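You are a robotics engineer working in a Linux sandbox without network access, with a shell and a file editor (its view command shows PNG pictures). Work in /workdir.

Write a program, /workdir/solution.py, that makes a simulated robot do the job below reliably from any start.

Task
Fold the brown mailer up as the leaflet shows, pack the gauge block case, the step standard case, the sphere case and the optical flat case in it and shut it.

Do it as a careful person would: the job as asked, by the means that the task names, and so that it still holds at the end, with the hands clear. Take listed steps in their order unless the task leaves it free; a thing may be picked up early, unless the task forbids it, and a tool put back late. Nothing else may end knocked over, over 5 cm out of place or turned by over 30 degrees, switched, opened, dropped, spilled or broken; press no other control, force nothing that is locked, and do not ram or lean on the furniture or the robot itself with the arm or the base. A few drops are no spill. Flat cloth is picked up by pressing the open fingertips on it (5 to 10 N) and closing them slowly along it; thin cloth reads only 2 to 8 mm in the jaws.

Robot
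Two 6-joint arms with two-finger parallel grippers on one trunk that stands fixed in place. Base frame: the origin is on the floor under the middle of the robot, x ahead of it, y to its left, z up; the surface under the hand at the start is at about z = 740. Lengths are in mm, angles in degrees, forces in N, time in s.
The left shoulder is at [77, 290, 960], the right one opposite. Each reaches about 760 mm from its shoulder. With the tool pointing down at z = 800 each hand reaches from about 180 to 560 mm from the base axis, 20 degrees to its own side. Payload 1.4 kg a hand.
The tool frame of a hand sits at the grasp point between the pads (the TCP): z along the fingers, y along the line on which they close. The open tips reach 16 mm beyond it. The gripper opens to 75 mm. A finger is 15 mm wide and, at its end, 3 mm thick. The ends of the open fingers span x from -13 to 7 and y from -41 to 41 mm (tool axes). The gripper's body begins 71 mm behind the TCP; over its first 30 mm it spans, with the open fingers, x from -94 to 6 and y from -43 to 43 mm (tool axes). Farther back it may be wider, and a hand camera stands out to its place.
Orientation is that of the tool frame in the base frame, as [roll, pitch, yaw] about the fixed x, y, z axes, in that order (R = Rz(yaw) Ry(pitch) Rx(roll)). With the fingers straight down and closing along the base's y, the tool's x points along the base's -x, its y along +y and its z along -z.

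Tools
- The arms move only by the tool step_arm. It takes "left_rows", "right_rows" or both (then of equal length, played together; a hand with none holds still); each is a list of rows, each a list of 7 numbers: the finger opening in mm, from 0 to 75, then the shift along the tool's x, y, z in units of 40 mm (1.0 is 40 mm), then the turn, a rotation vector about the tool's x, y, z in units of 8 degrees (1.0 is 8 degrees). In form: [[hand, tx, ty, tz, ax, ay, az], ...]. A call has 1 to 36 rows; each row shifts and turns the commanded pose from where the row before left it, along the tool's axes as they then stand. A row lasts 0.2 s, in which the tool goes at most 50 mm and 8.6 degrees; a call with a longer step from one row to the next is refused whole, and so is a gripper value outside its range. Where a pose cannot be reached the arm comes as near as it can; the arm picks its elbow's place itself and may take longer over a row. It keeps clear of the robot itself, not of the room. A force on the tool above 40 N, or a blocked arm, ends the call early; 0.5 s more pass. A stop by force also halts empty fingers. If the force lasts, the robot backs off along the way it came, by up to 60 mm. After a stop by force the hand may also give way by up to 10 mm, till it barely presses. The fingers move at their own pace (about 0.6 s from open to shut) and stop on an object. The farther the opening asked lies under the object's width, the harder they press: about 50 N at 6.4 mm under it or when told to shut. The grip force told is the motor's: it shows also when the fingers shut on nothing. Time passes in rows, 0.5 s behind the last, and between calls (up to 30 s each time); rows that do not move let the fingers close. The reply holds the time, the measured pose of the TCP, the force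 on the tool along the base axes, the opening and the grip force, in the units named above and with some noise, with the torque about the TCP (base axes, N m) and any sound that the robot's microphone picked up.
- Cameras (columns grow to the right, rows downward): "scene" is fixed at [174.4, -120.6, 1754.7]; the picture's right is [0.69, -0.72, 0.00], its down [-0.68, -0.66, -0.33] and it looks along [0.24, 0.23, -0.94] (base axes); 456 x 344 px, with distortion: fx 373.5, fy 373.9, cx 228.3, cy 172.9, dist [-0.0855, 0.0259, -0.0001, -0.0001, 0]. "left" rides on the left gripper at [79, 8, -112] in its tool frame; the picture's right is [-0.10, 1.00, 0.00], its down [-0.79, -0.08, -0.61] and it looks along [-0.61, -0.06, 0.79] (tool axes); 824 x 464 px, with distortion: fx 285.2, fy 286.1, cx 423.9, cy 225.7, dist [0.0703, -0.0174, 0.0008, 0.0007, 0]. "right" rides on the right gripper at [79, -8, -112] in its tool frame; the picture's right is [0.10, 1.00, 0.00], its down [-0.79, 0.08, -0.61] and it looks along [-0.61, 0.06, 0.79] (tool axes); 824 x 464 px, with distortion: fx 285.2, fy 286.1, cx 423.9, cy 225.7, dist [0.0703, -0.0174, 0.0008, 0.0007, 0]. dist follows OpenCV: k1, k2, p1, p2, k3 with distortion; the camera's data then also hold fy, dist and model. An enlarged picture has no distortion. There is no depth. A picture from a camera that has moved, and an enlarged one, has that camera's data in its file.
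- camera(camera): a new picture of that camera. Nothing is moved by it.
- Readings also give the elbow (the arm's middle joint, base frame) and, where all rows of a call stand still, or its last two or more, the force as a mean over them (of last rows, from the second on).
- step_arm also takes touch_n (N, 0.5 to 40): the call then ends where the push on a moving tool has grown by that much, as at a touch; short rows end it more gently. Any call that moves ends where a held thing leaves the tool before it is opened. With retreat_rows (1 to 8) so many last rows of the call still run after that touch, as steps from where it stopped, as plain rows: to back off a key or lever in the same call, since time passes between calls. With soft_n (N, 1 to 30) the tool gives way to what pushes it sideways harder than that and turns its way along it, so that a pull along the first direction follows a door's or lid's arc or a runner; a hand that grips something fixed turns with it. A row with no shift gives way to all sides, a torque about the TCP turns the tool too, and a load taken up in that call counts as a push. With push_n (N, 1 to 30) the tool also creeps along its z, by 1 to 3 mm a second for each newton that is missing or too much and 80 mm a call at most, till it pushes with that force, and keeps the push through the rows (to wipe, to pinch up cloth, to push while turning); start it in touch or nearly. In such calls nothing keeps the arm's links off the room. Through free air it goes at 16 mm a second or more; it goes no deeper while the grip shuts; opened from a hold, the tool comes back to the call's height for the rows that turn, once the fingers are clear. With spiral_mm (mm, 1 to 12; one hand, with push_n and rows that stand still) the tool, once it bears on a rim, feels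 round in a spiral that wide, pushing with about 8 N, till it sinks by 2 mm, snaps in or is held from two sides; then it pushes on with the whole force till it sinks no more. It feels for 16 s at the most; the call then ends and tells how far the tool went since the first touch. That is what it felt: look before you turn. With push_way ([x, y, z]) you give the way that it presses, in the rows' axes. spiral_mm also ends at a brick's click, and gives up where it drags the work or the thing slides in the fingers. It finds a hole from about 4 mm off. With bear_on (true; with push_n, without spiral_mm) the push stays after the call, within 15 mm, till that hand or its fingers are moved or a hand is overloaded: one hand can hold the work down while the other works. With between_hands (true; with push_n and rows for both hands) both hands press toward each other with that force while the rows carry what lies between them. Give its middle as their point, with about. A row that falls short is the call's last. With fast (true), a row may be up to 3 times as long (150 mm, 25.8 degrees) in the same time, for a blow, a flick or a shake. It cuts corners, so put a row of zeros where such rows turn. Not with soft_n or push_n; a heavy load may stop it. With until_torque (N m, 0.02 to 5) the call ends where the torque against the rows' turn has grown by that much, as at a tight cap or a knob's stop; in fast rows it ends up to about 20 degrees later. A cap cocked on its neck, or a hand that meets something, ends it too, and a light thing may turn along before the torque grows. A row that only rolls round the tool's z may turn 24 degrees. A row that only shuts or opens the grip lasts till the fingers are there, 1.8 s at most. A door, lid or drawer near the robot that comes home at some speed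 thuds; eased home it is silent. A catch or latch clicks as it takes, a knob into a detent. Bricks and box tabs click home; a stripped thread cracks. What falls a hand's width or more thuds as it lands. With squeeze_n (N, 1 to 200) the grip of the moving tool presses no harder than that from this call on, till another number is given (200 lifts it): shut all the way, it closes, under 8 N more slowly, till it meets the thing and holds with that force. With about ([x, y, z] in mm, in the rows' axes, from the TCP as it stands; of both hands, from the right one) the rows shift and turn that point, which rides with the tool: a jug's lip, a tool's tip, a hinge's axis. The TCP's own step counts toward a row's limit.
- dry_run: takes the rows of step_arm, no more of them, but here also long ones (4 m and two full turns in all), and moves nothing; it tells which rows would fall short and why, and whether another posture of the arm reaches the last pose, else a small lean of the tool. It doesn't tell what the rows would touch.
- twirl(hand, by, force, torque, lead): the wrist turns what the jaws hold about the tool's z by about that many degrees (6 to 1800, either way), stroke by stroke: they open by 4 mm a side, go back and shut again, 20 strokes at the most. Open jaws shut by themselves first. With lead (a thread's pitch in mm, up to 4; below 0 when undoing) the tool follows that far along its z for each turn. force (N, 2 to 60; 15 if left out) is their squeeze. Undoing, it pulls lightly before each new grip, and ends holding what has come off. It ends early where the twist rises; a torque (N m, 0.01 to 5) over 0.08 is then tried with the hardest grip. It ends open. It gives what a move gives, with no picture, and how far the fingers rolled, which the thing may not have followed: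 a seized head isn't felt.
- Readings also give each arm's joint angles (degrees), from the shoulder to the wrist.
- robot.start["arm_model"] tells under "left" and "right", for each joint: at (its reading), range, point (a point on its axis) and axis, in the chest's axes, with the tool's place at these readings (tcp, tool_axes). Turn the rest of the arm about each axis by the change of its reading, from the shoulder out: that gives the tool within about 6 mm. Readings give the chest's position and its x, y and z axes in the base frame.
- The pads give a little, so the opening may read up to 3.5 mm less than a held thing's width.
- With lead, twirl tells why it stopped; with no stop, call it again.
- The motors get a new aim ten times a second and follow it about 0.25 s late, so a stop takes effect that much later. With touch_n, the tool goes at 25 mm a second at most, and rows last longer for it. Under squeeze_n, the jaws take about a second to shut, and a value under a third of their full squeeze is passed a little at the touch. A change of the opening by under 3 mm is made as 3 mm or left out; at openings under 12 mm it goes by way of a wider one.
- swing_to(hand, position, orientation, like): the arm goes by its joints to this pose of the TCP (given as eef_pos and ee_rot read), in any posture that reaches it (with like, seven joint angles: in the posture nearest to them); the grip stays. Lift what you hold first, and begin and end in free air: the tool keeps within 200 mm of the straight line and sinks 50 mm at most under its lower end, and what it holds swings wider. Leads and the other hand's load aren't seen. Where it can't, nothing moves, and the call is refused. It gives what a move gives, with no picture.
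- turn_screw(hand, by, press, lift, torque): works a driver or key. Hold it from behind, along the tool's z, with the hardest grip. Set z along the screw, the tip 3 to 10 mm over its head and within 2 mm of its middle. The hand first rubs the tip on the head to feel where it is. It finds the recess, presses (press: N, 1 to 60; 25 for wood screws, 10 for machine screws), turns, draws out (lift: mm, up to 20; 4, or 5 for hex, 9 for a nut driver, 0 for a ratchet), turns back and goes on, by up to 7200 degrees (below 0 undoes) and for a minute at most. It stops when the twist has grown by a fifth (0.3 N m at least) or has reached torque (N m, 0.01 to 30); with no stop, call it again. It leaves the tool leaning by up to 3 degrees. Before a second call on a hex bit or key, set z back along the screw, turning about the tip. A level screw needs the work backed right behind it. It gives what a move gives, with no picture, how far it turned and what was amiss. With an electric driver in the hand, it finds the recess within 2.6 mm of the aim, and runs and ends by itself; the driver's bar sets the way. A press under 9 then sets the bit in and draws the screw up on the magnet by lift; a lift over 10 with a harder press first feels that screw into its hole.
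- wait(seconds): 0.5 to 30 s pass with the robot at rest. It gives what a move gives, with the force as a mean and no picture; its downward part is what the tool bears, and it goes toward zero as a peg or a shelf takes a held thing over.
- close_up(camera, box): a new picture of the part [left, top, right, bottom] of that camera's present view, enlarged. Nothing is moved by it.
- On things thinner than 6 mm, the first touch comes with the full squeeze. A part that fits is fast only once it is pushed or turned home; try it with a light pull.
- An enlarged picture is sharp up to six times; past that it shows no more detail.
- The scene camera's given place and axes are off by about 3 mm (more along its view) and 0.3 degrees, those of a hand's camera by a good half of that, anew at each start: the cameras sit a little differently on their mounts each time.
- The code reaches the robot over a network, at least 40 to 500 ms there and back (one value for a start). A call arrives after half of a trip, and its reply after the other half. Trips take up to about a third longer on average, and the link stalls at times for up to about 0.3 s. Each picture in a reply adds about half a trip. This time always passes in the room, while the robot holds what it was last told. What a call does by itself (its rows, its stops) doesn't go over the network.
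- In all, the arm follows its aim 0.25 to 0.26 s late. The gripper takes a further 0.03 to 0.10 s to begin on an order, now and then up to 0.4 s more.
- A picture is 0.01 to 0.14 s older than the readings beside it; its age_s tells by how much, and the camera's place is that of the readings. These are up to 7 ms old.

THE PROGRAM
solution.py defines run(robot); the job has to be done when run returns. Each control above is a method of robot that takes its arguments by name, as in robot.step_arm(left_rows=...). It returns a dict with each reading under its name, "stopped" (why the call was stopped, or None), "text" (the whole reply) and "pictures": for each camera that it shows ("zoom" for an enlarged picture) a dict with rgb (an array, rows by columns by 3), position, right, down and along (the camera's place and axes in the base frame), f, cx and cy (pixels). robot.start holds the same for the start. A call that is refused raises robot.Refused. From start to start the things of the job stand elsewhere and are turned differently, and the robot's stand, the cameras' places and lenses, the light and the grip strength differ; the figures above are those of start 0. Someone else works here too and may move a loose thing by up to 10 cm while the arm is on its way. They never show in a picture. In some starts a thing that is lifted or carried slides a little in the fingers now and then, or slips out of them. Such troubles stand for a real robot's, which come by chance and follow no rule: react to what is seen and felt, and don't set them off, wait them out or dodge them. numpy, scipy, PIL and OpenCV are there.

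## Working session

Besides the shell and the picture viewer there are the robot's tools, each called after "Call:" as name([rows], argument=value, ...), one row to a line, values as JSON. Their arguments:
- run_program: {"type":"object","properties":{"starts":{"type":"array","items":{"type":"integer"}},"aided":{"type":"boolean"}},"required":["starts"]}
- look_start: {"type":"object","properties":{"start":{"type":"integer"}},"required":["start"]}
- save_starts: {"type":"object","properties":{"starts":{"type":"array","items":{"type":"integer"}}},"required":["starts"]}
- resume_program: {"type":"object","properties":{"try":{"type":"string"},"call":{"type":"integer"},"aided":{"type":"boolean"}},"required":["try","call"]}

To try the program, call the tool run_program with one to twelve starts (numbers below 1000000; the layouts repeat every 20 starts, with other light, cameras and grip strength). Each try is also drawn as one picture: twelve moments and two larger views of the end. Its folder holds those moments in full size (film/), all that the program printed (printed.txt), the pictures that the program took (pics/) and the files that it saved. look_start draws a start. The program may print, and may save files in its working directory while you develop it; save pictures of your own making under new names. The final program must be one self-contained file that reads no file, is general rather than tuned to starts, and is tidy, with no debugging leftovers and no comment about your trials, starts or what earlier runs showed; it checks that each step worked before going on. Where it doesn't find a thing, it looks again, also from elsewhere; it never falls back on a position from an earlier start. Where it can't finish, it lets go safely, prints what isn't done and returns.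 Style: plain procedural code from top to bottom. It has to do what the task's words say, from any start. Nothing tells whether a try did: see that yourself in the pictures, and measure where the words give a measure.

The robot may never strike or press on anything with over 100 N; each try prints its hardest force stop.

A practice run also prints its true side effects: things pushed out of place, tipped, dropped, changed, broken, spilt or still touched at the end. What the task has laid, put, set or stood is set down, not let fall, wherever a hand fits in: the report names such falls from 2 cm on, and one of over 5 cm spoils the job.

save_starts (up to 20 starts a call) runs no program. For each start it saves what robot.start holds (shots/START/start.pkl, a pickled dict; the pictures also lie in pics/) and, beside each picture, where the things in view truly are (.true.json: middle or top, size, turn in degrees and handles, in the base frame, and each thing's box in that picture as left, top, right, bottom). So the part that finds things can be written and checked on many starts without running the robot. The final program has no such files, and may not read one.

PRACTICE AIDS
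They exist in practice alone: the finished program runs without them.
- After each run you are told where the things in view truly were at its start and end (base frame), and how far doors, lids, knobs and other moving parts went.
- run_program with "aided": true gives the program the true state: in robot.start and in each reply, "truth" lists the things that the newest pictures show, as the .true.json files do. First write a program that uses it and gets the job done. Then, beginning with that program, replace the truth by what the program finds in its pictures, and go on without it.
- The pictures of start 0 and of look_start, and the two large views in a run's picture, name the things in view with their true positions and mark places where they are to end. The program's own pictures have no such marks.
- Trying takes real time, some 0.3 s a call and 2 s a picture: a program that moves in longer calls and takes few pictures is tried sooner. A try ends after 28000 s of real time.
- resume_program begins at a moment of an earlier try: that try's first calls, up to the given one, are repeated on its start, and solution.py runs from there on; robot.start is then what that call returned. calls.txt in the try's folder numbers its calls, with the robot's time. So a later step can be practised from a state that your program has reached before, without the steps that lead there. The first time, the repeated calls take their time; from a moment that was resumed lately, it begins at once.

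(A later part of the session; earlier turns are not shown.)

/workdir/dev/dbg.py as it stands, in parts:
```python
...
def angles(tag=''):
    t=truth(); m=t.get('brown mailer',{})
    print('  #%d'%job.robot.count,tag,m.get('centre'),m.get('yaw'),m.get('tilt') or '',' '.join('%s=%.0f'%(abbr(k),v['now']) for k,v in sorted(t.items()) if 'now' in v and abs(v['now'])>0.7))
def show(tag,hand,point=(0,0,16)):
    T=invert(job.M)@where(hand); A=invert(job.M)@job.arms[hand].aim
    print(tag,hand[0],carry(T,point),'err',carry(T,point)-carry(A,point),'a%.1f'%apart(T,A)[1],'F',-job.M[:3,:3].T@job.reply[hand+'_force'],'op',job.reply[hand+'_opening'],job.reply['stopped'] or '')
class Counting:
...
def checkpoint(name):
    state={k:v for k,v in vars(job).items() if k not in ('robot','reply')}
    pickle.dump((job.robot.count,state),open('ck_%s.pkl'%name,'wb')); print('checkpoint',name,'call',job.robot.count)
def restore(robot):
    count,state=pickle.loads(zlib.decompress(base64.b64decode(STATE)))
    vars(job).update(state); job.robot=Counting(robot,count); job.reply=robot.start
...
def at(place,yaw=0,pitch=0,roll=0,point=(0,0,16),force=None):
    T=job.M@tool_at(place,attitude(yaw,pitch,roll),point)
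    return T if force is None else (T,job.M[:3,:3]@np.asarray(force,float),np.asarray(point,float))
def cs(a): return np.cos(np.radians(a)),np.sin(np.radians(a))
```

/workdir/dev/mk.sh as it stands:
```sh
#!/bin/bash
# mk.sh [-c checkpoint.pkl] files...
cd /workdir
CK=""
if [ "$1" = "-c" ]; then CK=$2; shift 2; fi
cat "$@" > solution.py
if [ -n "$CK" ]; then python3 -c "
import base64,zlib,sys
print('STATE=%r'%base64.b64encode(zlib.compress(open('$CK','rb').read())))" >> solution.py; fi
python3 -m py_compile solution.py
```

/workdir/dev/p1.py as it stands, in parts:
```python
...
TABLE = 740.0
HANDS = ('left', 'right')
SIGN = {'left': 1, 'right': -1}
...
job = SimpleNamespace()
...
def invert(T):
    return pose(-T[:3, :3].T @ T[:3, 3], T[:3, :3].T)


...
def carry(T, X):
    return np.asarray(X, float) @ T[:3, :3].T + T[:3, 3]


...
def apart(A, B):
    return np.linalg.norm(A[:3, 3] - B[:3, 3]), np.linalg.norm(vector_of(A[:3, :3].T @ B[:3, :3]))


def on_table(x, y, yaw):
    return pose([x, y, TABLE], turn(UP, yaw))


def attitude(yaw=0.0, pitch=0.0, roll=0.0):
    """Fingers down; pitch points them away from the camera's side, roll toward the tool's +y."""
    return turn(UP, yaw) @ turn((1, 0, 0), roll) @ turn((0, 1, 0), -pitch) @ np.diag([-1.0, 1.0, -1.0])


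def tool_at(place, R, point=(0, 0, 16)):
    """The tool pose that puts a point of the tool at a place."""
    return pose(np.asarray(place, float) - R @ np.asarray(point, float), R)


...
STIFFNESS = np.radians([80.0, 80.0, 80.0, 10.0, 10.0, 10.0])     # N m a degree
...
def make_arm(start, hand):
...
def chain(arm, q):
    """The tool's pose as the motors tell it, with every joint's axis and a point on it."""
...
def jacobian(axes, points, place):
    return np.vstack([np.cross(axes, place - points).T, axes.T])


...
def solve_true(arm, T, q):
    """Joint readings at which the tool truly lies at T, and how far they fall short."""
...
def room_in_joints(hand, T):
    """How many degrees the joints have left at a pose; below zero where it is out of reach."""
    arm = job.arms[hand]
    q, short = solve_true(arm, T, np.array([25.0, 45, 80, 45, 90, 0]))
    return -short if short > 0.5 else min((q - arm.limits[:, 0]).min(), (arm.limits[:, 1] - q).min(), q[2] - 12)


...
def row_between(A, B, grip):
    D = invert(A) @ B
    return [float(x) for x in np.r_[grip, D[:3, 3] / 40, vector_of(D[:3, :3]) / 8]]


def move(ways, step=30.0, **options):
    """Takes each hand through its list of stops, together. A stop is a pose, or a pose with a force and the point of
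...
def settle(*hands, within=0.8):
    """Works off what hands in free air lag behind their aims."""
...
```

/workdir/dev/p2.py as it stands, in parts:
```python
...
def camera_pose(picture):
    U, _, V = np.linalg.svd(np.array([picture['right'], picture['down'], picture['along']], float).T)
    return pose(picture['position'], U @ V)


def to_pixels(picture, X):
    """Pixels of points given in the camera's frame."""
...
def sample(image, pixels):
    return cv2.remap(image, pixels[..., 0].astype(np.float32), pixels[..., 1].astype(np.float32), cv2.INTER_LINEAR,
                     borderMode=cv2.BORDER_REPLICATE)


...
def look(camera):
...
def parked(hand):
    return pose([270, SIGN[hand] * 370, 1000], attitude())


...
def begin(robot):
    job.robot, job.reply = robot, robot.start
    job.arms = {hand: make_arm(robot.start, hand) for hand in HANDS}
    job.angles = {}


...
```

View /workdir/pics/t.png

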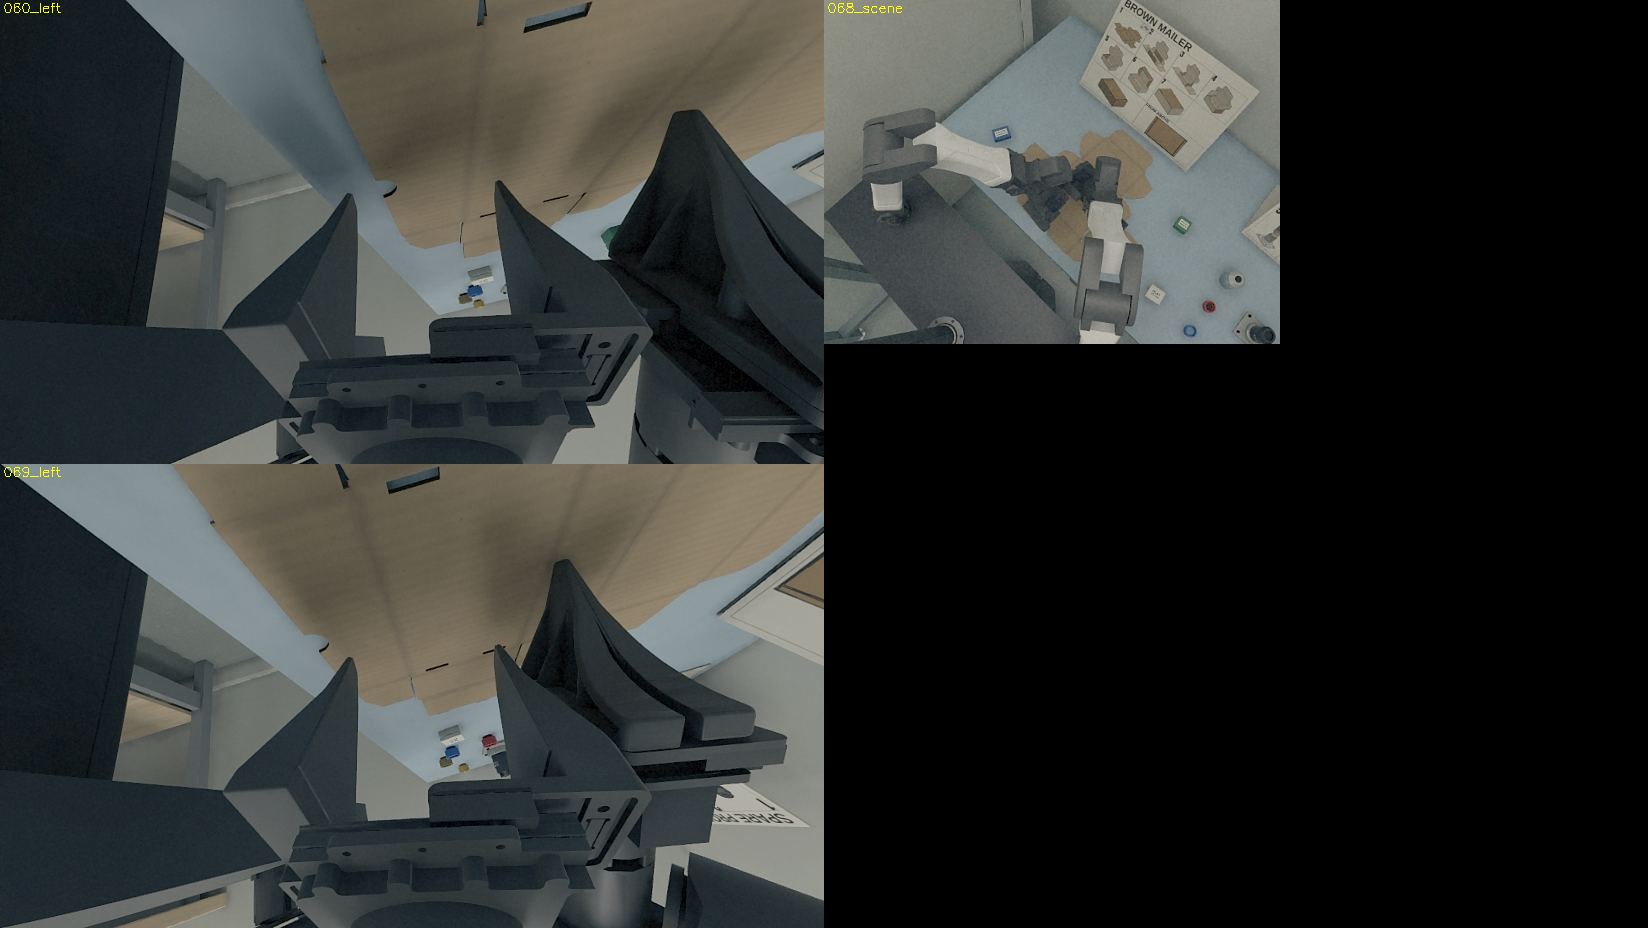

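```bash
cd /workdir; cat > dev/off.py <<'EOF'
# offline loader: exec the parts, no robot
import pickle,sys,json,glob
def load(*parts):
    g={}
    exec(''.join(open('/workdir/dev/%s.py'%p).read() for p in parts),g); return g
EOF
cat > /tmp/a.py <<'EOF'
import sys; sys.path.insert(0,'/workdir/dev')
from off import *
globals().update(load('p1','p2','dbg'))
st=pickle.load(open('shots/0/start.pkl','rb'))
for h in HANDS:
    a=make_arm(st,h); print(a.limits.T)
    q=np.array([0,45,80,0,90,0.])
    T,ax,pt=chain(a,q); print(h); print(np.c_[carry(invert(T),pt),ax@T[:3,:3]]); print(pt)
print(st['arm_model']['left']['range'])
for k in range(20):
    st=pickle.load(open('shots/%d/start.pkl'%k,'rb')); th=json.load(open(glob.glob('shots/%d/pics/*scene.true.json'%k)[0]))
    T={t['name']:t for f in glob.glob('shots/%d/pics/*.true.json'%k) for t in json.load(open(f))['things']}
    m=T['brown mailer']; M=on_table(m['centre'][0],m['centre'][1],m['yaw']+90)
    print(k,np.array(st['chest position']),m['centre'][:2],m['yaw']+90,[ (n[:3],*carry(invert(M),T[n]['centre'])[:2].round().astype(int).tolist()) for n in T if 'case' in n])
EOF
python3 /tmp/a.py
```

```text
[[-148.  -88.    2.  -88.    2. -118.]
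 [ 173.  118.  175.   88.  178.  118.]]
left
[[ 320.9    0.1 -524.1    0.8    0.     0.6]
 [ 275.9   -0.  -531.2   -0.     1.    -0. ]
 [  15.9   -0.  -485.3   -0.     1.    -0. ]
 [ -44.1   -0.  -240.3   -0.     1.    -0. ]
 [ -83.6    0.  -166.3   -1.    -0.     0. ]
 [ -44.     0.1 -131.    -0.     0.    -1. ]]
[[  60.   300.1  919. ]
 [  80.   300.   959.9]
 [ 266.7  300.  1146.6]
 [ 501.8  300.1 1055.2]
 [ 585.1  300.1 1045.2]
 [ 591.3  300.1  992.5]]
[[-148.  -88.    2.  -88.    2. -118.]
 [ 173.  118.  175.   88.  178.  118.]]
right
[[ 320.9   -0.1 -524.2   -0.8   -0.    -0.6]
 [ 276.    -0.  -531.3    0.     1.    -0. ]
 [  15.9   -0.  -485.4    0.     1.    -0. ]
 [ -44.1    0.  -240.3    0.     1.    -0. ]
 [ -83.5   -0.  -166.3    1.    -0.    -0. ]
 [ -44.    -0.  -131.    -0.    -0.     1. ]]
[[  60.  -299.9  919. ]
 [  80.  -299.8  959.9]
 [ 266.7 -299.9 1146.6]
 [ 501.9 -299.8 1055.2]
 [ 585.1 -299.9 1045. ]
 [ 591.3 -299.9  992.4]]
[[-148.0, 173.0], [-88.0, 118.0], [0.0, 0.0], [2.0, 175.0], [-88.0, 88.0], [2.0, 178.0], [-118.0, 118.0]]
0 [ -0.    0.1 959.9] [403.0, 18.0] -2.0 [('gau', -116, 276), ('ste', -2, 297), ('sph', 172, -249), ('opt', -20, -317)]
1 [  0.1  -0.1 959.9] [343.0, 46.0] 2.0 [('gau', 14, 275), ('ste', 114, 306), ('sph', -13, -277), ('opt', 194, -284)]
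2 [  0.   -0.1 959.8] [463.0, 101.0] 7.0 [('gau', -97, 179), ('ste', 95, 273), ('sph', -52, -262), ('opt', 146, -305)]
3 [  0.    0.1 960. ] [445.0, 115.0] -6.0 [('gau', 184, 301), ('ste', -64, 305), ('sph', 104, -214), ('opt', 9, -370)]
4 [ -0.  -0. 960.] [409.0, 10.0] 2.0 [('gau', -26, 345), ('ste', 49, 380), ('sph', -100, -349), ('opt', 118, -222)]
5 [ -0.1   0.  960. ] [375.0, 67.0] -4.0 [('gau', -1, 289), ('ste', -96, 187), ('sph', 243, -236), ('opt', 157, -218)]
6 [  0.   -0.  960.1] [351.0, 21.0] -1.0 [('gau', 24, 344), ('ste', 144, 187), ('sph', -5, -388), ('opt', 108, -255)]
7 [ -0.2   0.1 960.1] [309.0, 15.0] 22.0 [('gau', 63, 247), ('ste', 201, 227), ('sph', 99, -249), ('opt', -109, -237)]
8 [  0.    0.  960.1] [328.0, 13.0] 2.0 [('gau', -45, 289), ('ste', 119, 175), ('sph', -23, -259), ('opt', 253, -195)]
9 [  0.    0.1 960. ] [457.0, 136.0] 5.0 [('gau', 33, 338), ('ste', -94, 196), ('sph', 44, -415), ('opt', -27, -382)]
10 [  0.1   0.2 960. ] [424.0, 30.0] 10.0 [('gau', 240, 167), ('ste', -64, 318), ('sph', -61, -283), ('opt', -160, -192)]
11 [  0.1  -0.1 960.1] [325.0, 10.0] -21.0 [('gau', -51, 274), ('ste', -120, 354), ('sph', 261, -171), ('opt', 118, -275)]
12 [  0.    0.1 959.8] [326.0, -17.0] 23.0 [('gau', 264, 177), ('ste', 104, 370), ('sph', 124, -292), ('opt', 4, -268)]
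13 [  0.2  -0.  960.1] [435.0, 138.0] -7.0 [('gau', 206, 171), ('ste', 130, 250), ('sph', 134, -339), ('opt', 147, -266)]
14 [  0.    0.  960.1] [460.0, 93.0] -24.0 [('gau', -75, 236), ('ste', -152, 183), ('sph', 114, -197), ('opt', 73, -292)]
15 [ -0.   -0.1 960. ] [411.0, 53.0] -10.0 [('gau', 19, 353), ('ste', 142, 309), ('sph', 220, -367), ('opt', 171, -257)]
16 [  0.1   0.2 960.1] [432.0, 112.0] -22.0 [('gau', -69, 286), ('ste', -194, 182), ('sph', 199, -217), ('opt', 68, -329)]
17 [ -0.    0.1 960. ] [342.0, 90.0] 7.0 [('gau', 269, 158), ('ste', 186, 290), ('sph', -125, -407), ('opt', 4, -268)]
18 [  0.1   0.  960. ] [391.0, 29.0] -35.0 [('gau', -194, 222), ('ste', -92, 356), ('sph', 177, -302), ('opt', 108, -247)]
19 [  0.1   0.1 960.1] [413.0, -35.0] 17.0 [('gau', 24, 334), ('ste', 189, 279), ('sph', -171, -295), ('opt', 95, -299)]
```

```bash
cd /workdir; cat > dev/e9.py <<'EOF'
def run(robot):
    restore(robot)
    tip=(3,0,16); pad=(0,37.5,16)
    hold=lambda w,F=None,v=0: at([0,v,w],90,22,0,tip,F)
    job.arms['left'].grip=75
    pry=lambda v,w,F=None,roll=-10: at([0,v,w],0,0,roll,pad,F)
    move({'right':[hold(120),hold(15)],'left':[pry(220,120),pry(216,15)]}); settle('left','right')
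    look('left')
    move({'right':[hold(3,[0,0,-5]),hold(3,[0,0,-27])],'left':[pry(214,0,[0,0,-5])]}); show('down','left',pad); show('hold','right',tip)
    move({'right':[hold(3,[0,2,-27])],'left':[pry(208,0,[0,-9,-4])]}); show('push','left',pad); show('hold','right',tip); angles()
    for ths in ((5,10),(15,22,30)):
        way=[]
        for th in ths:
            c,s=cs(th); way.append(pry(88+119*c,119*s,[0,-6*c-1*s,-6*s+1*c]))
        move({'left':way}); show(str(th),'left',pad); angles()
    look('scene'); look('left'); angles()
    move({'left':[pry(220,70)],'right':hold(3,[0,0,-20])}); angles('released')
    move({'left':[pry(230,100)],'right':[hold(3),hold(40),hold(40,v=-70),hold(3,v=-70),hold(3,[0,0,-20],v=-70)]}); look('left'); angles()
    checkpoint('pried')
EOF
dev/mk.sh -c runs/011_start0/ck_cal.pkl dev/p1.py dev/p2.py dev/dbg.py dev/e9.py
```

```text
(no output)
```

Call:
resume_program(try="011_start0", call=40, aided=true)

```text
start 0: the program ran to its end; ended at 98 s after 15 calls; force stops 1, the hardest at 40 N; side effects: cal box is still touched; picture: runs/016_start0/film.png
truly, at the start (base frame, mm): brown mailer middle [403.0, 18.0, 741.0], turned -92.0 degrees; gauge block case middle [297.0, 298.0, 750.0], turned -86.0 degrees; brown mailer inside top [407.0, 18.0, 743.0], turned -92.0 degrees; step standard case middle [411.0, 315.0, 749.0], turned 153.0 degrees; sphere case middle [566.0, -237.0, 752.0], turned 96.0 degrees; optical flat case middle [372.0, -298.0, 749.0], turned -82.0 degrees; brown mailer right front ear middle [317.0, -87.0, 741.0], turned to -0.0 degrees (shut 90.0, open 0.0); brown mailer right wall top middle [397.0, -132.0, 741.0], turned to 0.0 degrees (shut 90.0, open 0.0); brown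 mailer right inner wall middle [395.0, -163.0, 741.0], turned to 0.0 degrees (shut 90.0, open 0.0); brown mailer right outer wall middle [398.0, -99.0, 741.0], turned to -0.0 degrees (shut 90.0, open 0.0); brown mailer left front ear middle [326.0, 130.0, 741.0], turned to -0.0 degrees (shut 90.0, open 0.0); brown mailer front wall middle [321.0, 22.0, 741.0], turned to 0.0 degrees (shut 90.0, open 0.0); brown mailer left outer wall middle [408.0, 136.0, 741.0], turned to -0.0 degrees (shut 90.0, open 0.0); brown mailer left wall top middle [410.0, 168.0, 741.0], turned to 0.0 degrees (shut 90.0, open 0.0); brown mailer left inner wall middle [411.0, 200.0, 741.0], turned to 0.0 degrees (shut 90.0, open 0.0); brown mailer right back ear middle [480.0, -94.0, 741.0], turned to 0.0 degrees (shut 90.0, open 0.0)
truly, at the end (base frame, mm): brown mailer middle [403.0, 19.0, 741.0], turned -93.0 degrees; gauge block case middle [297.0, 298.0, 750.0], turned -86.0 degrees; brown mailer inside top [407.0, 18.0, 743.0], turned -93.0 degrees; step standard case middle [411.0, 315.0, 749.0], turned 153.0 degrees; sphere case middle [566.0, -237.0, 752.0], turned 96.0 degrees; optical flat case middle [372.0, -298.0, 749.0], turned -82.0 degrees; brown mailer right outer wall middle [398.0, -99.0, 742.0], turned to 0.1 degrees (shut 90.0, open 0.0); brown mailer right wall top middle [397.0, -131.0, 742.0], turned to 0.0 degrees (shut 90.0, open 0.0); brown mailer right front ear middle [317.0, -86.0, 742.0], turned to 0.0 degrees (shut 90.0, open 0.0); brown mailer right back ear middle [480.0, -94.0, 741.0], turned to 0.0 degrees (shut 90.0, open 0.0); brown mailer right inner wall middle [395.0, -163.0, 742.0], turned to -0.0 degrees (shut 90.0, open 0.0); brown mailer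 left inner wall middle [411.0, 199.0, 750.0], turned to 1.7 degrees (shut 90.0, open 0.0); brown mailer front wall middle [321.0, 22.0, 742.0], turned to 0.0 degrees (shut 90.0, open 0.0); brown mailer back wall middle [486.0, 15.0, 742.0], turned to 0.0 degrees (shut 90.0, open 0.0); brown mailer left wall top middle [410.0, 168.0, 742.0], turned to 12.3 degrees (shut 90.0, open 0.0); brown mailer left outer wall middle [408.0, 136.0, 742.0], turned to 0.0 degrees (shut 90.0, open 0.0)
truly, parts that move: brown mailer right front ear turns from 90 (shut) to 0 (open) degrees: -0 at the start, -0 to -0 on the way, 0 at the end; brown mailer right wall top turns from 90 (shut) to 0 (open) degrees: 0 at the start, 0 to 0 on the way, 0 at the end; brown mailer right inner wall turns from 90 (shut) to 0 (open) degrees: 0 at the start, 0 to 0 on the way, -0 at the end; brown mailer right outer wall turns from 90 (shut) to 0 (open) degrees: -0 at the start, -0 to 0.1 on the way, 0.1 at the end; brown mailer left front ear turns from 90 (shut) to 0 (open) degrees: -0 at the start, -0 to -0 on the way, 0 at the end; brown mailer front wall turns from 90 (shut) to 0 (open) degrees: 0 at the start, 0 to 0 on the way, 0 at the end; brown mailer left outer wall turns from 90 (shut) to 0 (open) degrees: -0 at the start, -0 to 5.8 on the way, 0 at the end; brown mailer left wall top turns from 90 (shut) to 0 (open) degrees: 0 at the start, 0 to 35.7 on the way, 12.3 at the end
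STOPPED 47 stopped in row 3 (right hand): the force on the tool passed its limit at 40 N (the readings are from after the stop); the commanded pose is now the measured one
NOTE 47 stopped in row 3 (right hand) : the force on the tool passed its limit at 40 N (the readings are from after the stop); the commanded pose is now the measured one
down l [ -0.7 215.1   1.8] err [0. 0. 0.] a0.0 F [-0.8 -0.1 -0.8] op 74.6 stopped in row 3 (right hand): the force on the tool passed its limit at 40 N (the readings are from after the stop); the commanded pose is now the measured one
hold r [-3.3 -4.6  3.6] err [0. 0. 0.] a0.0 F [ 1.4  1.1 -0.4] op 0.0 stopped in row 3 (right hand): the force on the tool passed its limit at 40 N (the readings are from after the stop); the commanded pose is now the measured one
push l [ -0.1 204.8   1.5] err [-0.1 -3.2  1.5] a1.4 F [  2.1 -10.3  -5.3] op 75.0 
hold r [-5.6 -9.5 -2.1] err [-5.6 -9.5 -5.1] a2.8 F [  1.4   0.6 -28.7] op 0.0 
  #48  [403.0, 18.0, 741.0] -92.0  
10 l [ -0.1 204.6  20. ] err [-0.1 -0.6 -0.7] a0.9 F [-0.3 -6.1 -0.3] op 75.0 
  #49  [403.0, 18.0, 741.0] -92.0  Linn=5 Lout=3 Ltop=6
30 l [ -0.8 182.8  57.6] err [-0.8 -8.2 -1.9] a1.2 F [ 3.  -4.1 -1.3] op 74.8 
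  #50  [403.0, 18.0, 741.0] -92.0  Linn=16 Lout=6 Ltop=32
  #52  [403.0, 18.0, 741.0] -92.0  Linn=16 Lout=4 Ltop=36
  #53 released [403.0, 18.0, 741.0] -92.0  Linn=2 Ltop=12
  #55  [403.0, 19.0, 741.0] -93.0  Linn=2 Ltop=12
checkpoint pried call 55
```

```bash
cd /workdir; cat > dev/e10.py <<'EOF'
def run(robot):
    import re
    begin(Counting(robot)); job.M=on_table(400,0,0)
    move({hand:parked(hand) for hand in HANDS},step=40)
    rng=np.random.default_rng(0); out=[]
    while len(out)<260:
        R={h:attitude(SIGN[h]*rng.uniform(-110,25),rng.uniform(-15,50),rng.uniform(-40,40)) for h in HANDS}
        op={h:rng.choice([0,0,75]) for h in HANDS}
        a=rng.uniform(-80,80); d=np.array([np.sin(np.radians(a)),np.cos(np.radians(a)),0]); off=np.array([rng.uniform(-60,60),0,rng.uniform(-40,40)])
        c=np.array([rng.uniform(-40,40),rng.uniform(-40,40),60])
        P=lambda h,g: job.M@tool_at(c+SIGN[h]*(d*g+off/2),R[h])
        gs=np.linspace(150,-20,35)
        if min(room_in_joints(h,P(h,g)) for h in HANDS for g in (150,60,-20))<5: continue
        rows={}
        for h in HANDS:
            way=[job.arms[h].command]+[P(h,g) for g in gs]
            rows[h+'_rows']=[row_between(A,B,op[h]) for A,B in zip(way,way[1:])]
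        r=job.robot.robot.dry_run(**rows)
        if len(out)<4: print(r['text'][:600])
        out.append(({h:[P(h,g) for g in gs] for h in HANDS},op,r['text']))
    pickle.dump(out,open('dry.pkl','wb'))
EOF
dev/mk.sh dev/p1.py dev/p2.py dev/dbg.py dev/e10.py
```

```text
(no output)
```

Call:
run_program(starts=[0], aided=true)

```text
start 0: the program ran to its end; ended at 155 s after 261 calls; force stops 0; side effects: none; picture: runs/017_start0/film.png
truly, at the start (base frame, mm): brown mailer middle [403.0, 18.0, 741.0], turned -92.0 degrees; gauge block case middle [297.0, 298.0, 750.0], turned -86.0 degrees; brown mailer inside top [407.0, 18.0, 743.0], turned -92.0 degrees; step standard case middle [411.0, 315.0, 749.0], turned 153.0 degrees; sphere case middle [566.0, -237.0, 752.0], turned 96.0 degrees; optical flat case middle [372.0, -298.0, 749.0], turned -82.0 degrees; brown mailer right front ear middle [317.0, -87.0, 741.0], turned to -0.0 degrees (shut 90.0, open 0.0); brown mailer right wall top middle [397.0, -132.0, 741.0], turned to 0.0 degrees (shut 90.0, open 0.0); brown mailer right inner wall middle [395.0, -163.0, 741.0], turned to 0.0 degrees (shut 90.0, open 0.0); brown mailer right outer wall middle [398.0, -99.0, 741.0], turned to -0.0 degrees (shut 90.0, open 0.0); brown mailer left front ear middle [326.0, 130.0, 741.0], turned to -0.0 degrees (shut 90.0, open 0.0); brown mailer front wall middle [321.0, 22.0, 741.0], turned to 0.0 degrees (shut 90.0, open 0.0); brown mailer left outer wall middle [408.0, 136.0, 741.0], turned to -0.0 degrees (shut 90.0, open 0.0); brown mailer left wall top middle [410.0, 168.0, 741.0], turned to 0.0 degrees (shut 90.0, open 0.0); brown mailer left inner wall middle [411.0, 200.0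, 741.0], turned to 0.0 degrees (shut 90.0, open 0.0); brown mailer right back ear middle [480.0, -94.0, 741.0], turned to 0.0 degrees (shut 90.0, open 0.0)
truly, at the end (base frame, mm): brown mailer middle [403.0, 18.0, 741.0], turned -92.0 degrees; gauge block case middle [297.0, 298.0, 750.0], turned -86.0 degrees; brown mailer inside top [407.0, 18.0, 743.0], turned -92.0 degrees; step standard case middle [411.0, 315.0, 749.0], turned 153.0 degrees; sphere case middle [566.0, -237.0, 752.0], turned 96.0 degrees; optical flat case middle [372.0, -298.0, 749.0], turned -82.0 degrees; blue lens middle [365.0, -420.0, 750.0], turned -90.0 degrees; scratched gold lens middle [345.0, -500.0, 750.0], turned -90.0 degrees; red stop ring middle [445.0, -420.0, 750.0], turned -90.0 degrees; brown mailer left inner wall middle [411.0, 200.0, 741.0], turned to 0.0 degrees (shut 90.0, open 0.0); probe hood middle [535.0, -420.0, 772.0], turned -90.0 degrees; brown mailer left wall top middle [410.0, 168.0, 741.0], turned to 0.0 degrees (shut 90.0, open 0.0); brown mailer right inner wall middle [395.0, -163.0, 741.0], turned to 0.0 degrees (shut 90.0, open 0.0); brown mailer left front ear middle [326.0, 130.0, 741.0], turned to -0.0 degrees (shut 90.0, open 0.0); brown mailer left outer wall middle [408.0, 136.0, 741.0], turned to -0.0 degrees (shut 90.0, open 0.0); brown mailer right wall top middle [397.0, -132.0, 741.0], turned to 0.0 degrees (shut 90.0, open 0.0)
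truly, parts that move: brown mailer right front ear turns from 90 (shut) to 0 (open) degrees: -0 at the start, -0 to -0 on the way, -0 at the end; brown mailer right wall top turns from 90 (shut) to 0 (open) degrees: 0 at the start, 0 to 0 on the way, 0 at the end; brown mailer right inner wall turns from 90 (shut) to 0 (open) degrees: 0 at the start, 0 to 0 on the way, 0 at the end; brown mailer right outer wall turns from 90 (shut) to 0 (open) degrees: -0 at the start, -0 to -0 on the way, -0 at the end; brown mailer left front ear turns from 90 (shut) to 0 (open) degrees: -0 at the start, -0 to -0 on the way, -0 at the end; brown mailer front wall turns from 90 (shut) to 0 (open) degrees: 0 at the start, 0 to 0 on the way, 0 at the end; brown mailer left outer wall turns from 90 (shut) to 0 (open) degrees: -0 at the start, -0 to -0 on the way, -0 at the end; brown mailer left wall top turns from 90 (shut) to 0 (open) degrees: 0 at the start, 0 to 0 on the way, 0 at the end
every row is in reach
every row is in reach
every row is in reach
every row is in reach
```

```bash
cd /workdir; python3 -c "
import pickle,collections,re
d=pickle.load(open('runs/017_start0/dry.pkl','rb'))
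c=collections.Counter(re.sub(r'[\d.]+','N',t)[:300] for _,_,t in d)
for k,v in c.most_common(8): print(v,k)
print([t for _,_,t in d if 'every' not in t][:3])
"
```

```text
159 every row is in reach
41 left hand would fall short: row N (row N: the arm would meet the other arm; short by N mm and N degrees; another posture of the arm reaches the last pose)
18 right hand would fall short: row N (row N: the arm would meet the other arm; short by N mm and N degrees; another posture of the arm reaches the last pose)
11 left hand would fall short: row N, N, N, N, N, N, N, N, N, N, N, N, N, N, N, N, N, N, N, N, N, N, N, N, N, N, N, N, N, N, N, N, N, N, N (row N: the arm would meet the robot's body; short by N mm and N degrees; another posture of the arm reaches the last pose)
8 right hand would fall short: row N, N, N, N, N, N, N, N, N, N, N, N, N, N, N, N, N, N, N, N, N, N, N, N, N, N, N, N, N, N, N, N, N, N, N (row N: the arm would meet the robot's body; short by N mm and N degrees; another posture of the arm reaches the last pose)
4 right hand would fall short: row N (row N: the arm would meet the robot's body; short by N mm and N degrees; another posture of the arm reaches the last pose)
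3 left hand would fall short: row N, N, N, N, N, N, N, N, N, N, N, N, N, N (row N: the arm would meet the robot's body; short by N mm and N degrees; another posture of the arm reaches the last pose)
2 left hand would fall short: row N, N, N, N, N, N, N (row N: the arm would meet the robot's body; short by N mm and N degrees; another posture of the arm reaches the last pose)
['left hand would fall short: row 31 (row 31: the arm would meet the other arm; short by 3.0 mm and 0.0 degrees; another posture of the arm reaches the last pose)', "right hand would fall short: row 1, 2, 3, 4, 5, 6, 7, 8, 9, 10, 11, 12, 13, 14, 15, 16, 17, 18, 19, 20, 21, 22, 23, 24, 25, 26, 27, 28, 29, 30, 31, 32, 33, 34, 35 (row 1: the arm would meet the robot's body; short by 18.0 mm and 2.0 degrees; another posture of the arm reaches the last pose)", "right hand would fall short: row 1 (row 1: the arm would meet the robot's body; short by 30.0 mm and 5.0 degrees; another posture of the arm reaches the last pose)"]
```

```bash
cd /workdir; cat > /tmp/a.py <<'EOF'
import sys,re; sys.path.insert(0,'/workdir/dev')
from off import *
globals().update(load('p1','p2','dbg'))
st=pickle.load(open('shots/0/start.pkl','rb'))
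job.arms={h:make_arm(st,h) for h in HANDS}
d=pickle.load(open('runs/017_start0/dry.pkl','rb'))
def ypr(R):
    A=R@np.diag([-1.,1,-1]); y,r,p=Rotation.from_matrix(A).as_euler('ZXY',degrees=True); return np.array([y,-p,r]).round()
n=0
for P,op,t in d:
    if 'body' in t and n<16:
        h=t.split()[0]; k=int(re.search(r'\(row (\d+)',t).group(1))
        q=solve_true(job.arms[h],P[h][k-1],np.array([25.0,45,80,45,90,0]))[0]
        print(h,k,t.split('(')[0].count(',')+1,ypr(P[h][k-1][:3,:3]),P[h][k-1][:3,3],q.round(),re.search(r'short by [^;]*',t).group(0)); n+=1
n=0
for P,op,t in d:
    if 'body' not in t and n<24:
        m=re.search(r'\(row (\d+)',t); k=int(m.group(1)) if m else 35
        print(k,t[:5],ypr(P['left'][0][:3,:3]),ypr(P['right'][0][:3,:3]),P['left'][k-1][:3,3]-P['right'][k-1][:3,3],op.values()); n+=1
EOF
python3 /tmp/a.py
```

```text
right 1 35 [ 20.  31. -27.] [225.3 -56.8 809.1] [ 71.  22. 123.  33. 129.  44.] short by 18.0 mm and 2.0 degrees
right 1 1 [45. 38.  8.] [273.7 -82.7 799.1] [ 39.   6. 151. -15.  79.   1.] short by 30.0 mm and 5.0 degrees
right 1 35 [13. 49.  6.] [ 261.1 -103.6  795. ] [ 54.   3. 164. -30. 115.  34.] short by 65.0 mm and 10.0 degrees
right 1 35 [ -8.  43. -36.] [ 292.5 -161.5  805.2] [ 55.  26. 127.  35. 143.  52.] short by 41.0 mm and 8.0 degrees
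right 1 18 [ 30.  32. -28.] [ 291.1 -126.   796. ] [ 55.  14. 142.   1. 125.  10.] short by 29.0 mm and 5.0 degrees
right 1 3 [ 46.  38. -26.] [265.3 -81.2 830.9] [ 63.   2. 149.  -6. 120.  -2.] short by 8.0 mm and 2.0 degrees
right 1 1 [ 93.  40. -19.] [248.6 -99.3 797.7] [ 40.  -1. 164. -22.  68. -52.] short by 7.0 mm and 2.0 degrees
left 18 1 [-99.  28.  17.] [457.8  35.2 818.4] [ 31.  35.  99.  19.  70. -67.] short by 4.0 mm and 0.0 degrees
left 1 14 [-108.   -6.   25.] [232.2   7.9 812.4] [ 74.  26. 117.  28. 113. -34.] short by 61.0 mm and 16.0 degrees
right 1 1 [19. 31.  3.] [210.3 -65.4 817.4] [ 62.  -0. 146.   8. 107.  40.] short by 3.0 mm and 0.0 degrees
left 1 35 [-7. 47. 28.] [254.4  64.9 803.5] [ 71.  25. 126.  25. 142.  50.] short by 63.0 mm and 10.0 degrees
left 1 35 [  6.  31. -28.] [272.6 147.6 796.8] [ 27.  -3. 167. -25.  86.  42.] short by 33.0 mm and 5.0 degrees
right 1 35 [  6.  43. -16.] [270.  -74.9 829.6] [ 63.  12. 132.  20. 132.  45.] short by 17.0 mm and 2.0 degrees
left 1 31 [ 22.  34. -31.] [196.2  81.1 820. ] [ 70. -11. 163.  -1. 124.  93.] short by 63.0 mm and 9.0 degrees
left 1 14 [-99.  26.  32.] [227.   79.1 805.9] [ 63.  -2. 162. -20.  96. -46.] short by 72.0 mm and 23.0 degrees
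right 1 35 [15. 49.  5.] [242.8 -90.2 829.5] [ 61.  -8. 160. -13. 120.  37.] short by 32.0 mm and 5.0 degrees
35 every [-44.  43.  35.] [ 62.  22. -14.] [ -1.9 -29.6  26.5] dict_values([np.int64(75), np.int64(0)])
35 every [-99.  39.  23.] [ 78.  42. -35.] [32.9 -2.7 25.4] dict_values([np.int64(75), np.int64(0)])
35 every [-51.  47.  -0.] [53. 25. 40.] [ 24.8 -19.7  -0.4] dict_values([np.int64(0), np.int64(75)])
35 every [-105.   33.    9.] [106.  32. -39.] [ 56.  -20.6 -32. ] dict_values([np.int64(0), np.int64(75)])
31 left  [ -1.  21. -17.] [54. 38. 10.] [ 4.5 13.7  9.4] dict_values([np.int64(75), np.int64(75)])
35 every [-55.  44. -37.] [-1. 12. 26.] [-33.2 -17.2   7.4] dict_values([np.int64(0), np.int64(0)])
35 every [-32.  24.  37.] [100.  17.  20.] [-56.2 -38.2  15.3] dict_values([np.int64(0), np.int64(0)])
35 every [-19.   6.  17.] [48. 18. 23.] [-49.2 -35.2  25.9] dict_values([np.int64(0), np.int64(0)])
35 every [24. 36. -1.] [ 53.  42. -33.] [ 10.  -26.6 -11.2] dict_values([np.int64(75), np.int64(75)])
35 every [-61.  12.   3.] [ 95.  11. -40.] [-69.2 -15.7  19.9] dict_values([np.int64(0), np.int64(75)])
35 every [ 11.  23. -37.] [14. 22. 26.] [ 25.4 -10.4 -13.5] dict_values([np.int64(75), np.int64(0)])
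35 every [-16.   6. -26.] [ 19.   9. -14.] [ 34.9 -22.3 -39.2] dict_values([np.int64(0), np.int64(75)])
35 every [-57.  49.  34.] [89. 23. 16.] [ 30.5 -21.3  26.6] dict_values([np.int64(75), np.int64(0)])
3 left  [ 1. 23. -2.] [ 75. -10. -39.] [-153.1  177.3  -29. ] dict_values([np.int64(0), np.int64(0)])
28 right [ 5. 38. -9.] [47. 39. 14.] [37.2 33.  33.3] dict_values([np.int64(0), np.int64(75)])
10 left  [-39.  -0.  22.] [87. 23.  3.] [ 88.7 158.2  10. ] dict_values([np.int64(0), np.int64(75)])
35 every [-16.  23.  19.] [ 40.  15. -17.] [  1.5 -37.8 -25.2] dict_values([np.int64(0), np.int64(0)])
13 right [-38.  40.  -1.] [ 46.   2. -28.] [166.7 104.8 -12.4] dict_values([np.int64(0), np.int64(75)])
35 every [-42.  38. -23.] [100.  21. -25.] [ 11.9 -12.1 -10.1] dict_values([np.int64(0), np.int64(0)])
27 right [-61.  22.   2.] [62. 26. 14.] [-0.7 51.1  8.2] dict_values([np.int64(0), np.int64(0)])
35 every [-69.   0.  12.] [ 74.  41. -18.] [ 11.2 -31.4  35.8] dict_values([np.int64(0), np.int64(75)])
35 every [-94. -10.   3.] [ 88.  37. -38.] [-23.7 -33.2  -5.8] dict_values([np.int64(0), np.int64(0)])
35 every [15. 12. -9.] [27. 28. 13.] [ 20.6 -31.2  25.3] dict_values([np.int64(0), np.int64(0)])
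24 left  [-99.   6.  34.] [46. 43. -3.] [ 21.6  80.4 -13.1] dict_values([np.int64(0), np.int64(75)])
```

```bash
cd /workdir; cat > dev/e7.py <<'EOF'
def run(robot):
    restore(robot)
    tip=(3,0,16); pad=(3,-37.5,16)
    hold=lambda w,F=None,v=25,u=95: at([u,v,w],90,20,12,tip,F)
    job.arms['left'].grip=75
    pry=lambda u,w,F=None,roll=10: at([u,25,w],-90,12,roll,pad,F)
    move({'right':[hold(120),hold(15)],'left':[pry(-125,120),pry(-120,15)]}); settle('left','right')
    look('left')
    move({'right':[hold(3),hold(3,[0,0,-8]),hold(3,[0,0,-16]),hold(3,[0,0,-20]),hold(3,[0,0,-24])],'left':[pry(-118,5),pry(-118,0,[0,0,-5])]}); show('down','left',pad); show('hold','right',tip)
    move({'right':[hold(3,[-3,0,-24])],'left':[pry(-111,0,[10,0,-4])]}); show('push','left',pad); show('hold','right',tip); angles()
    for ths in ((5,10,15),(22,30),(40,50,60)):
        way=[]
        for th in ths:
            c,s=cs(th); way.append(pry(-54-57*c,57*s,[8*c+2*s,0,-8*s+2*c]))
        move({'left':way}); show(str(th),'left',pad); angles()
    look('scene'); look('left'); angles()
    move({'left':[pry(-120,60)],'right':hold(3,[0,0,-20])}); angles('released')
    move({'left':[pry(-130,100)],'right':[hold(3),hold(40),hold(40,v=-60,u=45),hold(3,v=-60,u=45),hold(3,[0,0,-10],v=-60,u=45),hold(3,[0,0,-15],v=-60,u=45),hold(3,[0,0,-20],v=-60,u=45)]})
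    checkpoint('pried')
    job.arms['left'].grip=0
    def p(th,r=48,off=5):
        c,s=cs(th); return at([-54-r*c-off*s,45,max(8,1.5+r*s-off*c)],-90,30,np.clip(80-th,0,30),tip)
    move({'left':[at([-130,45,90],-90,30,30,tip),at([-125,45,10],-90,30,30,tip)]})
    for top in (60,90,110,130,150,170):
        move({'left':[p(th) for th in range(10,top+1,10)]+[p(top)]}); show(str(top),'left',tip); angles()
        settle('left'); show(str(top),'left',tip); angles(); job.arms['left'].bias[:]=0
        move({'left':[p(th) for th in range(top,0,-10)]+[at([-125,45,10],-90,30,30,tip)]}); angles('released')
    robot.wait(seconds=20); look('left'); angles('later')
EOF
dev/mk.sh -c runs/011_start0/ck_cal.pkl dev/p1.py dev/p2.py dev/dbg.py dev/e7.py
```

```text
(no output)
```

Call:
resume_program(try="011_start0", call=40, aided=true)

```text
start 0: the program ran to its end; ended at 194 s after 48 calls; force stops 0; side effects: cal box back is still touched; picture: runs/018_start0/film.png
truly, at the start (base frame, mm): brown mailer middle [403.0, 18.0, 741.0], turned -92.0 degrees; gauge block case middle [297.0, 298.0, 750.0], turned -86.0 degrees; brown mailer inside top [407.0, 18.0, 743.0], turned -92.0 degrees; step standard case middle [411.0, 315.0, 749.0], turned 153.0 degrees; sphere case middle [566.0, -237.0, 752.0], turned 96.0 degrees; optical flat case middle [372.0, -298.0, 749.0], turned -82.0 degrees; brown mailer right front ear middle [317.0, -87.0, 741.0], turned to -0.0 degrees (shut 90.0, open 0.0); brown mailer right wall top middle [397.0, -132.0, 741.0], turned to 0.0 degrees (shut 90.0, open 0.0); brown mailer right inner wall middle [395.0, -163.0, 741.0], turned to 0.0 degrees (shut 90.0, open 0.0); brown mailer right outer wall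 middle [398.0, -99.0, 741.0], turned to -0.0 degrees (shut 90.0, open 0.0); brown mailer left front ear middle [326.0, 130.0, 741.0], turned to -0.0 degrees (shut 90.0, open 0.0); brown mailer front wall middle [321.0, 22.0, 741.0], turned to 0.0 degrees (shut 90.0, open 0.0); brown mailer left outer wall middle [408.0, 136.0, 741.0], turned to -0.0 degrees (shut 90.0, open 0.0); brown mailer left wall top middle [410.0, 168.0, 741.0], turned to 0.0 degrees (shut 90.0, open 0.0); brown mailer left inner wall middle [411.0, 200.0, 741.0], turned to 0.0 degrees (shut 90.0, open 0.0); brown mailer right back ear middle [480.0, -94.0, 741.0], turned to 0.0 degrees (shut 90.0, open 0.0)
truly, at the end (base frame, mm): brown mailer middle [400.0, 21.0, 742.0], turned -93.0 degrees; gauge block case middle [297.0, 298.0, 750.0], turned -86.0 degrees; brown mailer inside top [404.0, 21.0, 743.0], turned -93.0 degrees; step standard case middle [411.0, 315.0, 749.0], turned 153.0 degrees; sphere case middle [566.0, -237.0, 752.0], turned 96.0 degrees; optical flat case middle [372.0, -298.0, 749.0], turned -82.0 degrees; brown mailer back wall middle [483.0, 17.0, 741.0], turned to 0.1 degrees (shut 90.0, open 0.0); brown mailer front wall middle [317.0, 25.0, 742.0], turned to -0.0 degrees (shut 90.0, open 0.0); brown mailer left front ear middle [324.0, 134.0, 742.0], turned to -0.0 degrees (shut 90.0, open 0.0); brown mailer right back ear middle [476.0, -91.0, 742.0], turned to 0.1 degrees (shut 90.0, open 0.0); brown mailer lid middle [564.0, 13.0, 741.0], turned to -0.0 degrees (shut 90.0, open 0.0); brown mailer left back ear middle [487.0, 126.0, 742.0], turned to 0.1 degrees (shut 90.0, open 0.0); brown mailer right outer wall middle [394.0, -96.0, 742.0], turned to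 0.1 degrees (shut 90.0, open 0.0); brown mailer right lid wing middle [560.0, -85.0, 742.0], turned to 0.1 degrees (shut 90.0, open 0.0); brown mailer left outer wall middle [406.0, 139.0, 742.0], turned to 0.0 degrees (shut 90.0, open 0.0); brown mailer left lid wing middle [570.0, 111.0, 742.0], turned to 0.0 degrees (shut 90.0, open 0.0)
truly, parts that move: brown mailer right front ear turns from 90 (shut) to 0 (open) degrees: -0 at the start, -0 to -0 on the way, 0 at the end; brown mailer right wall top turns from 90 (shut) to 0 (open) degrees: 0 at the start, 0 to 0 on the way, -0 at the end; brown mailer right inner wall turns from 90 (shut) to 0 (open) degrees: 0 at the start, 0 to 0 on the way, 0 at the end; brown mailer right outer wall turns from 90 (shut) to 0 (open) degrees: -0 at the start, -0 to 0.1 on the way, 0.1 at the end; brown mailer left front ear turns from 90 (shut) to 0 (open) degrees: -0 at the start, -0 to -0 on the way, -0 at the end; brown mailer front wall turns from 90 (shut) to 0 (open) degrees: 0 at the start, 0 to 0 on the way, -0 at the end; brown mailer left outer wall turns from 90 (shut) to 0 (open) degrees: -0 at the start, -0 to -0 on the way, 0 at the end; brown mailer left wall top turns from 90 (shut) to 0 (open) degrees: 0 at the start, 0 to 0 on the way, -0 at the end
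 0.  -0.7  0.2] op 74.6 
  #49  [401.0, 17.0, 742.0] -93.0  
NOTE 50 left hand out of reach, approached as far as the arm can : row 2 (row 2: the arm would meet the other arm; short by 5.0 mm and 1.0 degrees)
30 l [-41.9   6.4  49.2] err [0. 0. 0.] a0.0 F [ 0.7 -1.2  1.5] op 74.6 
  #50  [401.0, 18.0, 742.0] -93.0  
NOTE 51 left hand out of reach, approached as far as the arm can : row 4 (row 4: the arm would meet the other arm; short by 4.0 mm and 2.0 degrees)
60 l [-45.8  14.2  56. ] err [0. 0. 0.] a0.0 F [ 0.6 -1.3  0.3] op 74.6 
  #51  [401.0, 18.0, 742.0] -93.0  
  #53  [401.0, 18.0, 742.0] -93.0  
  #54 released [401.0, 18.0, 742.0] -93.0  
NOTE 55 right hand out of reach, approached as far as the arm can : row 14 (row 14: the arm can't take that pose from this posture; short by 11.0 mm and 1.0 degrees)
checkpoint pried call 55
60 l [-78.6  45.1  48.1] err [3.7 0.1 7.5] a1.4 F [0.7 0.4 0.1] op 0.0 
  #57  [401.0, 18.0, 742.0] -93.0  
60 l [-82.5  45.6  39.7] err [-0.1  0.6 -0.9] a0.3 F [-0.4  0.3  0.6] op 0.0 
  #61  [401.0, 18.0, 742.0] -93.0  
  #62 released [401.0, 18.0, 742.0] -93.0  
90 l [-59.4  44.9  52.3] err [-0.4 -0.1  2.8] a0.2 F [ 0.5  0.3 -0.1] op 0.0 
  #63  [401.0, 18.0, 742.0] -93.0  
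90 l [-59.2  45.5  50. ] err [-0.2  0.5  0.5] a0.1 F [-0.   0.3  0. ] op 0.0 
  #64  [401.0, 18.0, 742.0] -93.0  
  #65 released [401.0, 19.0, 742.0] -93.0  
110 l [-40.3  44.5  52. ] err [ 2.  -0.5  3.7] a0.5 F [ 0.2 -0.2 -0.6] op 0.0 
  #66  [401.0, 19.0, 742.0] -93.0  
110 l [-41.5  44.2  48.2] err [ 0.8 -0.8 -0.2] a0.2 F [-0.3  0.7 -1.3] op 0.0 
  #70  [401.0, 19.0, 742.0] -93.0  
  #71 released [401.0, 19.0, 742.0] -93.0  
130 l [-25.6  45.9  45.9] err [1.3 0.9 4.4] a0.5 F [ 1.6 -0.8  0.6] op 0.0 
  #72  [400.0, 19.0, 742.0] -93.0  
130 l [-26.8  45.4  41. ] err [ 0.2  0.4 -0.5] a0.2 F [ 2.2 -0.5  0. ] op 0.0 
  #73  [400.0, 19.0, 742.0] -93.0  
  #74 released [400.0, 19.0, 742.0] -93.0  
150 l [-13.1  45.1  34.5] err [1.9 0.1 4.7] a0.4 F [-1.3 -0.1  0.1] op 0.0 
  #75  [400.0, 20.0, 742.0] -93.0  
150 l [-15.6  46.1  27.9] err [-0.6  1.1 -2. ] a0.2 F [ 0.7 -0.7 -0.2] op 0.0 
  #79  [400.0, 20.0, 742.0] -93.0  
  #80 released [400.0, 20.0, 742.0] -93.0  
170 l [-6. 46. 19.] err [1.6 1.  4.2] a0.3 F [ 0.6 -0.3 -0.2] op 0.0 
  #81  [400.0, 20.0, 742.0] -93.0  
170 l [-7.6 45.  14.2] err [-0.  -0.  -0.6] a0.2 F [0.3 0.9 0.7] op 0.0 
  #85  [400.0, 20.0, 742.0] -93.0  
  #86 released [400.0, 20.0, 742.0] -93.0  
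  #87 later [400.0, 21.0, 742.0] -93.0
```

```bash
cd /workdir; head -9 runs/018_start0/printed.txt | cut -c1-250
```

```text
down l [-119.3   27.8    1.6] err [-1.3  2.8  1.6] a0.6 F [ 0.8  0.5 -5.3] op 74.6 
hold r [63.1  0.1 -1.7] err [-31.9 -24.9  -4.7] a2.4 F [ -1.3  -1.3 -27.5] op 0.0 
push l [-38.6   8.4  26.8] err [ 72.4 -16.6  26.8] a15.4 F [ 0.5 -0.4  0. ] op 74.6 
hold r [46.  -0.8  4.6] err [-49.  -25.8   1.6] a2.7 F [ 1.2  0.9 -2. ] op 0.0 
  #48  [401.0, 17.0, 742.0] -93.0  
15 l [-43.1   5.2  47.3] err [ 65.9 -19.8  32.5] a14.5 F [ 0.  -0.7  0.2] op 74.6 
  #49  [401.0, 17.0, 742.0] -93.0  
NOTE 50 left hand out of reach, approached as far as the arm can : row 2 (row 2: the arm would meet the other arm; short by 5.0 mm and 1.0 degrees)
30 l [-41.9   6.4  49.2] err [0. 0. 0.] a0.0 F [ 0.7 -1.2  1.5] op 74.6 
```

```bash
cd /workdir; cat > /tmp/a.py <<'EOF'
import sys,re; sys.path.insert(0,'/workdir/dev')
from off import *
globals().update(load('p1','p2','dbg'))
vars(job).update(pickle.load(open('runs/011_start0/ck_cal.pkl','rb'))[1])
for h,T,F in (('right',at([95,25,3],90,20,12,(3,0,16)),[0,0,-24]),('right',at([45,-60,3],90,20,12,(3,0,16)),[0,0,-24]),('left',at([-111,25,0],-90,12,10,(3,-37,16)),[10,0,-4])):
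    a=job.arms[h]; q,s=solve_true(a,T,np.array([25.0,45,80,45,90,0])); print(q,s)
    _,ax,pt=chain(a,q); J=jacobian(ax,pt,carry(T,(3,0,16)))
    push=J[:3].T@np.array(F)/1000; print(push,push/STIFFNESS)
    C=chain(a,q+push/STIFFNESS)[0]; print(C[:3,3]-T[:3,3],apart(C,T))
EOF
python3 /tmp/a.py
```

```text
[ 32.7  76.5  32.8  68.6  64.5 -48.7] 39.03320623978582
[ 0.  12.8  6.6  0.6  1.2  0.2] [0.  9.2 4.7 3.4 7.1 1.1]
[-91.9 -89.1 -88.9] (np.float64(155.84382540847207), np.float64(20.35089945541278))
[ 27.9  62.6  60.3  59.2  64.4 -54.5] 0.0018249568088170914
[ 0.  10.6  5.  -0.8  1.2 -0.3] [ 0.   7.6  3.6 -4.4  6.6 -1.5]
[-22.3 -39.6 -72.8] (np.float64(85.81970319719213), np.float64(10.669469279996528))
[ 47.   32.5 116.5  17.8  87.2 -46.3] 0.0008951148640977966
[-2.5 -0.1 -2.1 -1.6  1.2 -0.4] [-1.8 -0.  -1.5 -9.4  6.9 -2.4]
[ 58.2 -10.6  17.2] (np.float64(61.59342372965846), np.float64(10.626307612712207))
```

```bash
cd /workdir; cat > /tmp/a.py <<'EOF'
import sys,re; sys.path.insert(0,'/workdir/dev')
from off import *
globals().update(load('p1','p2','dbg'))
ims=[]
for k in range(20):
    st=pickle.load(open('shots/%d/start.pkl'%k,'rb'))
    xs,ys=np.arange(900,50,-3.),np.arange(600,-600,-3.)
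    G=np.stack([*np.meshgrid(xs,ys,indexing='ij'),np.full((len(xs),len(ys)),TABLE)],-1)
    out=np.zeros(G.shape,np.float32); best=np.zeros(G.shape[:2])
    for n,p in st['pictures'].items():
        X=carry(invert(camera_pose(p)),G); px=to_pixels(p,X); ins=(X[...,2]>50)&(px>0).all(-1)&(px<p['rgb'].shape[1::-1]).all(-1)
        im=sample(p['rgb'].astype(np.float32),px); im=im/np.percentile(p['rgb'],85)*150
        sc=ins*np.minimum(im.mean(2),80)*(1.2 if n=='scene' else 1)
        out[sc>best]=im[sc>best]; best=np.maximum(best,sc)
    out=np.clip(out,0,255).astype(np.uint8)
    for x in (200,400,600): cv2.line(out,(0,int((900-x)/3)),(400,int((900-x)/3)),(255,255,0),1) if x==200 else cv2.circle(out,(200,int((900-x)/3)),2,(255,0,0),-1)
    cv2.putText(out,str(k),(5,20),0,0.7,(255,255,0),2); ims.append(out)
cv2.imwrite('pics/t.png',np.vstack([np.hstack(ims[i:i+5]) for i in range(0,20,5)])[...,::-1])
EOF
python3 /tmp/a.py
```

```text
(no output)
```

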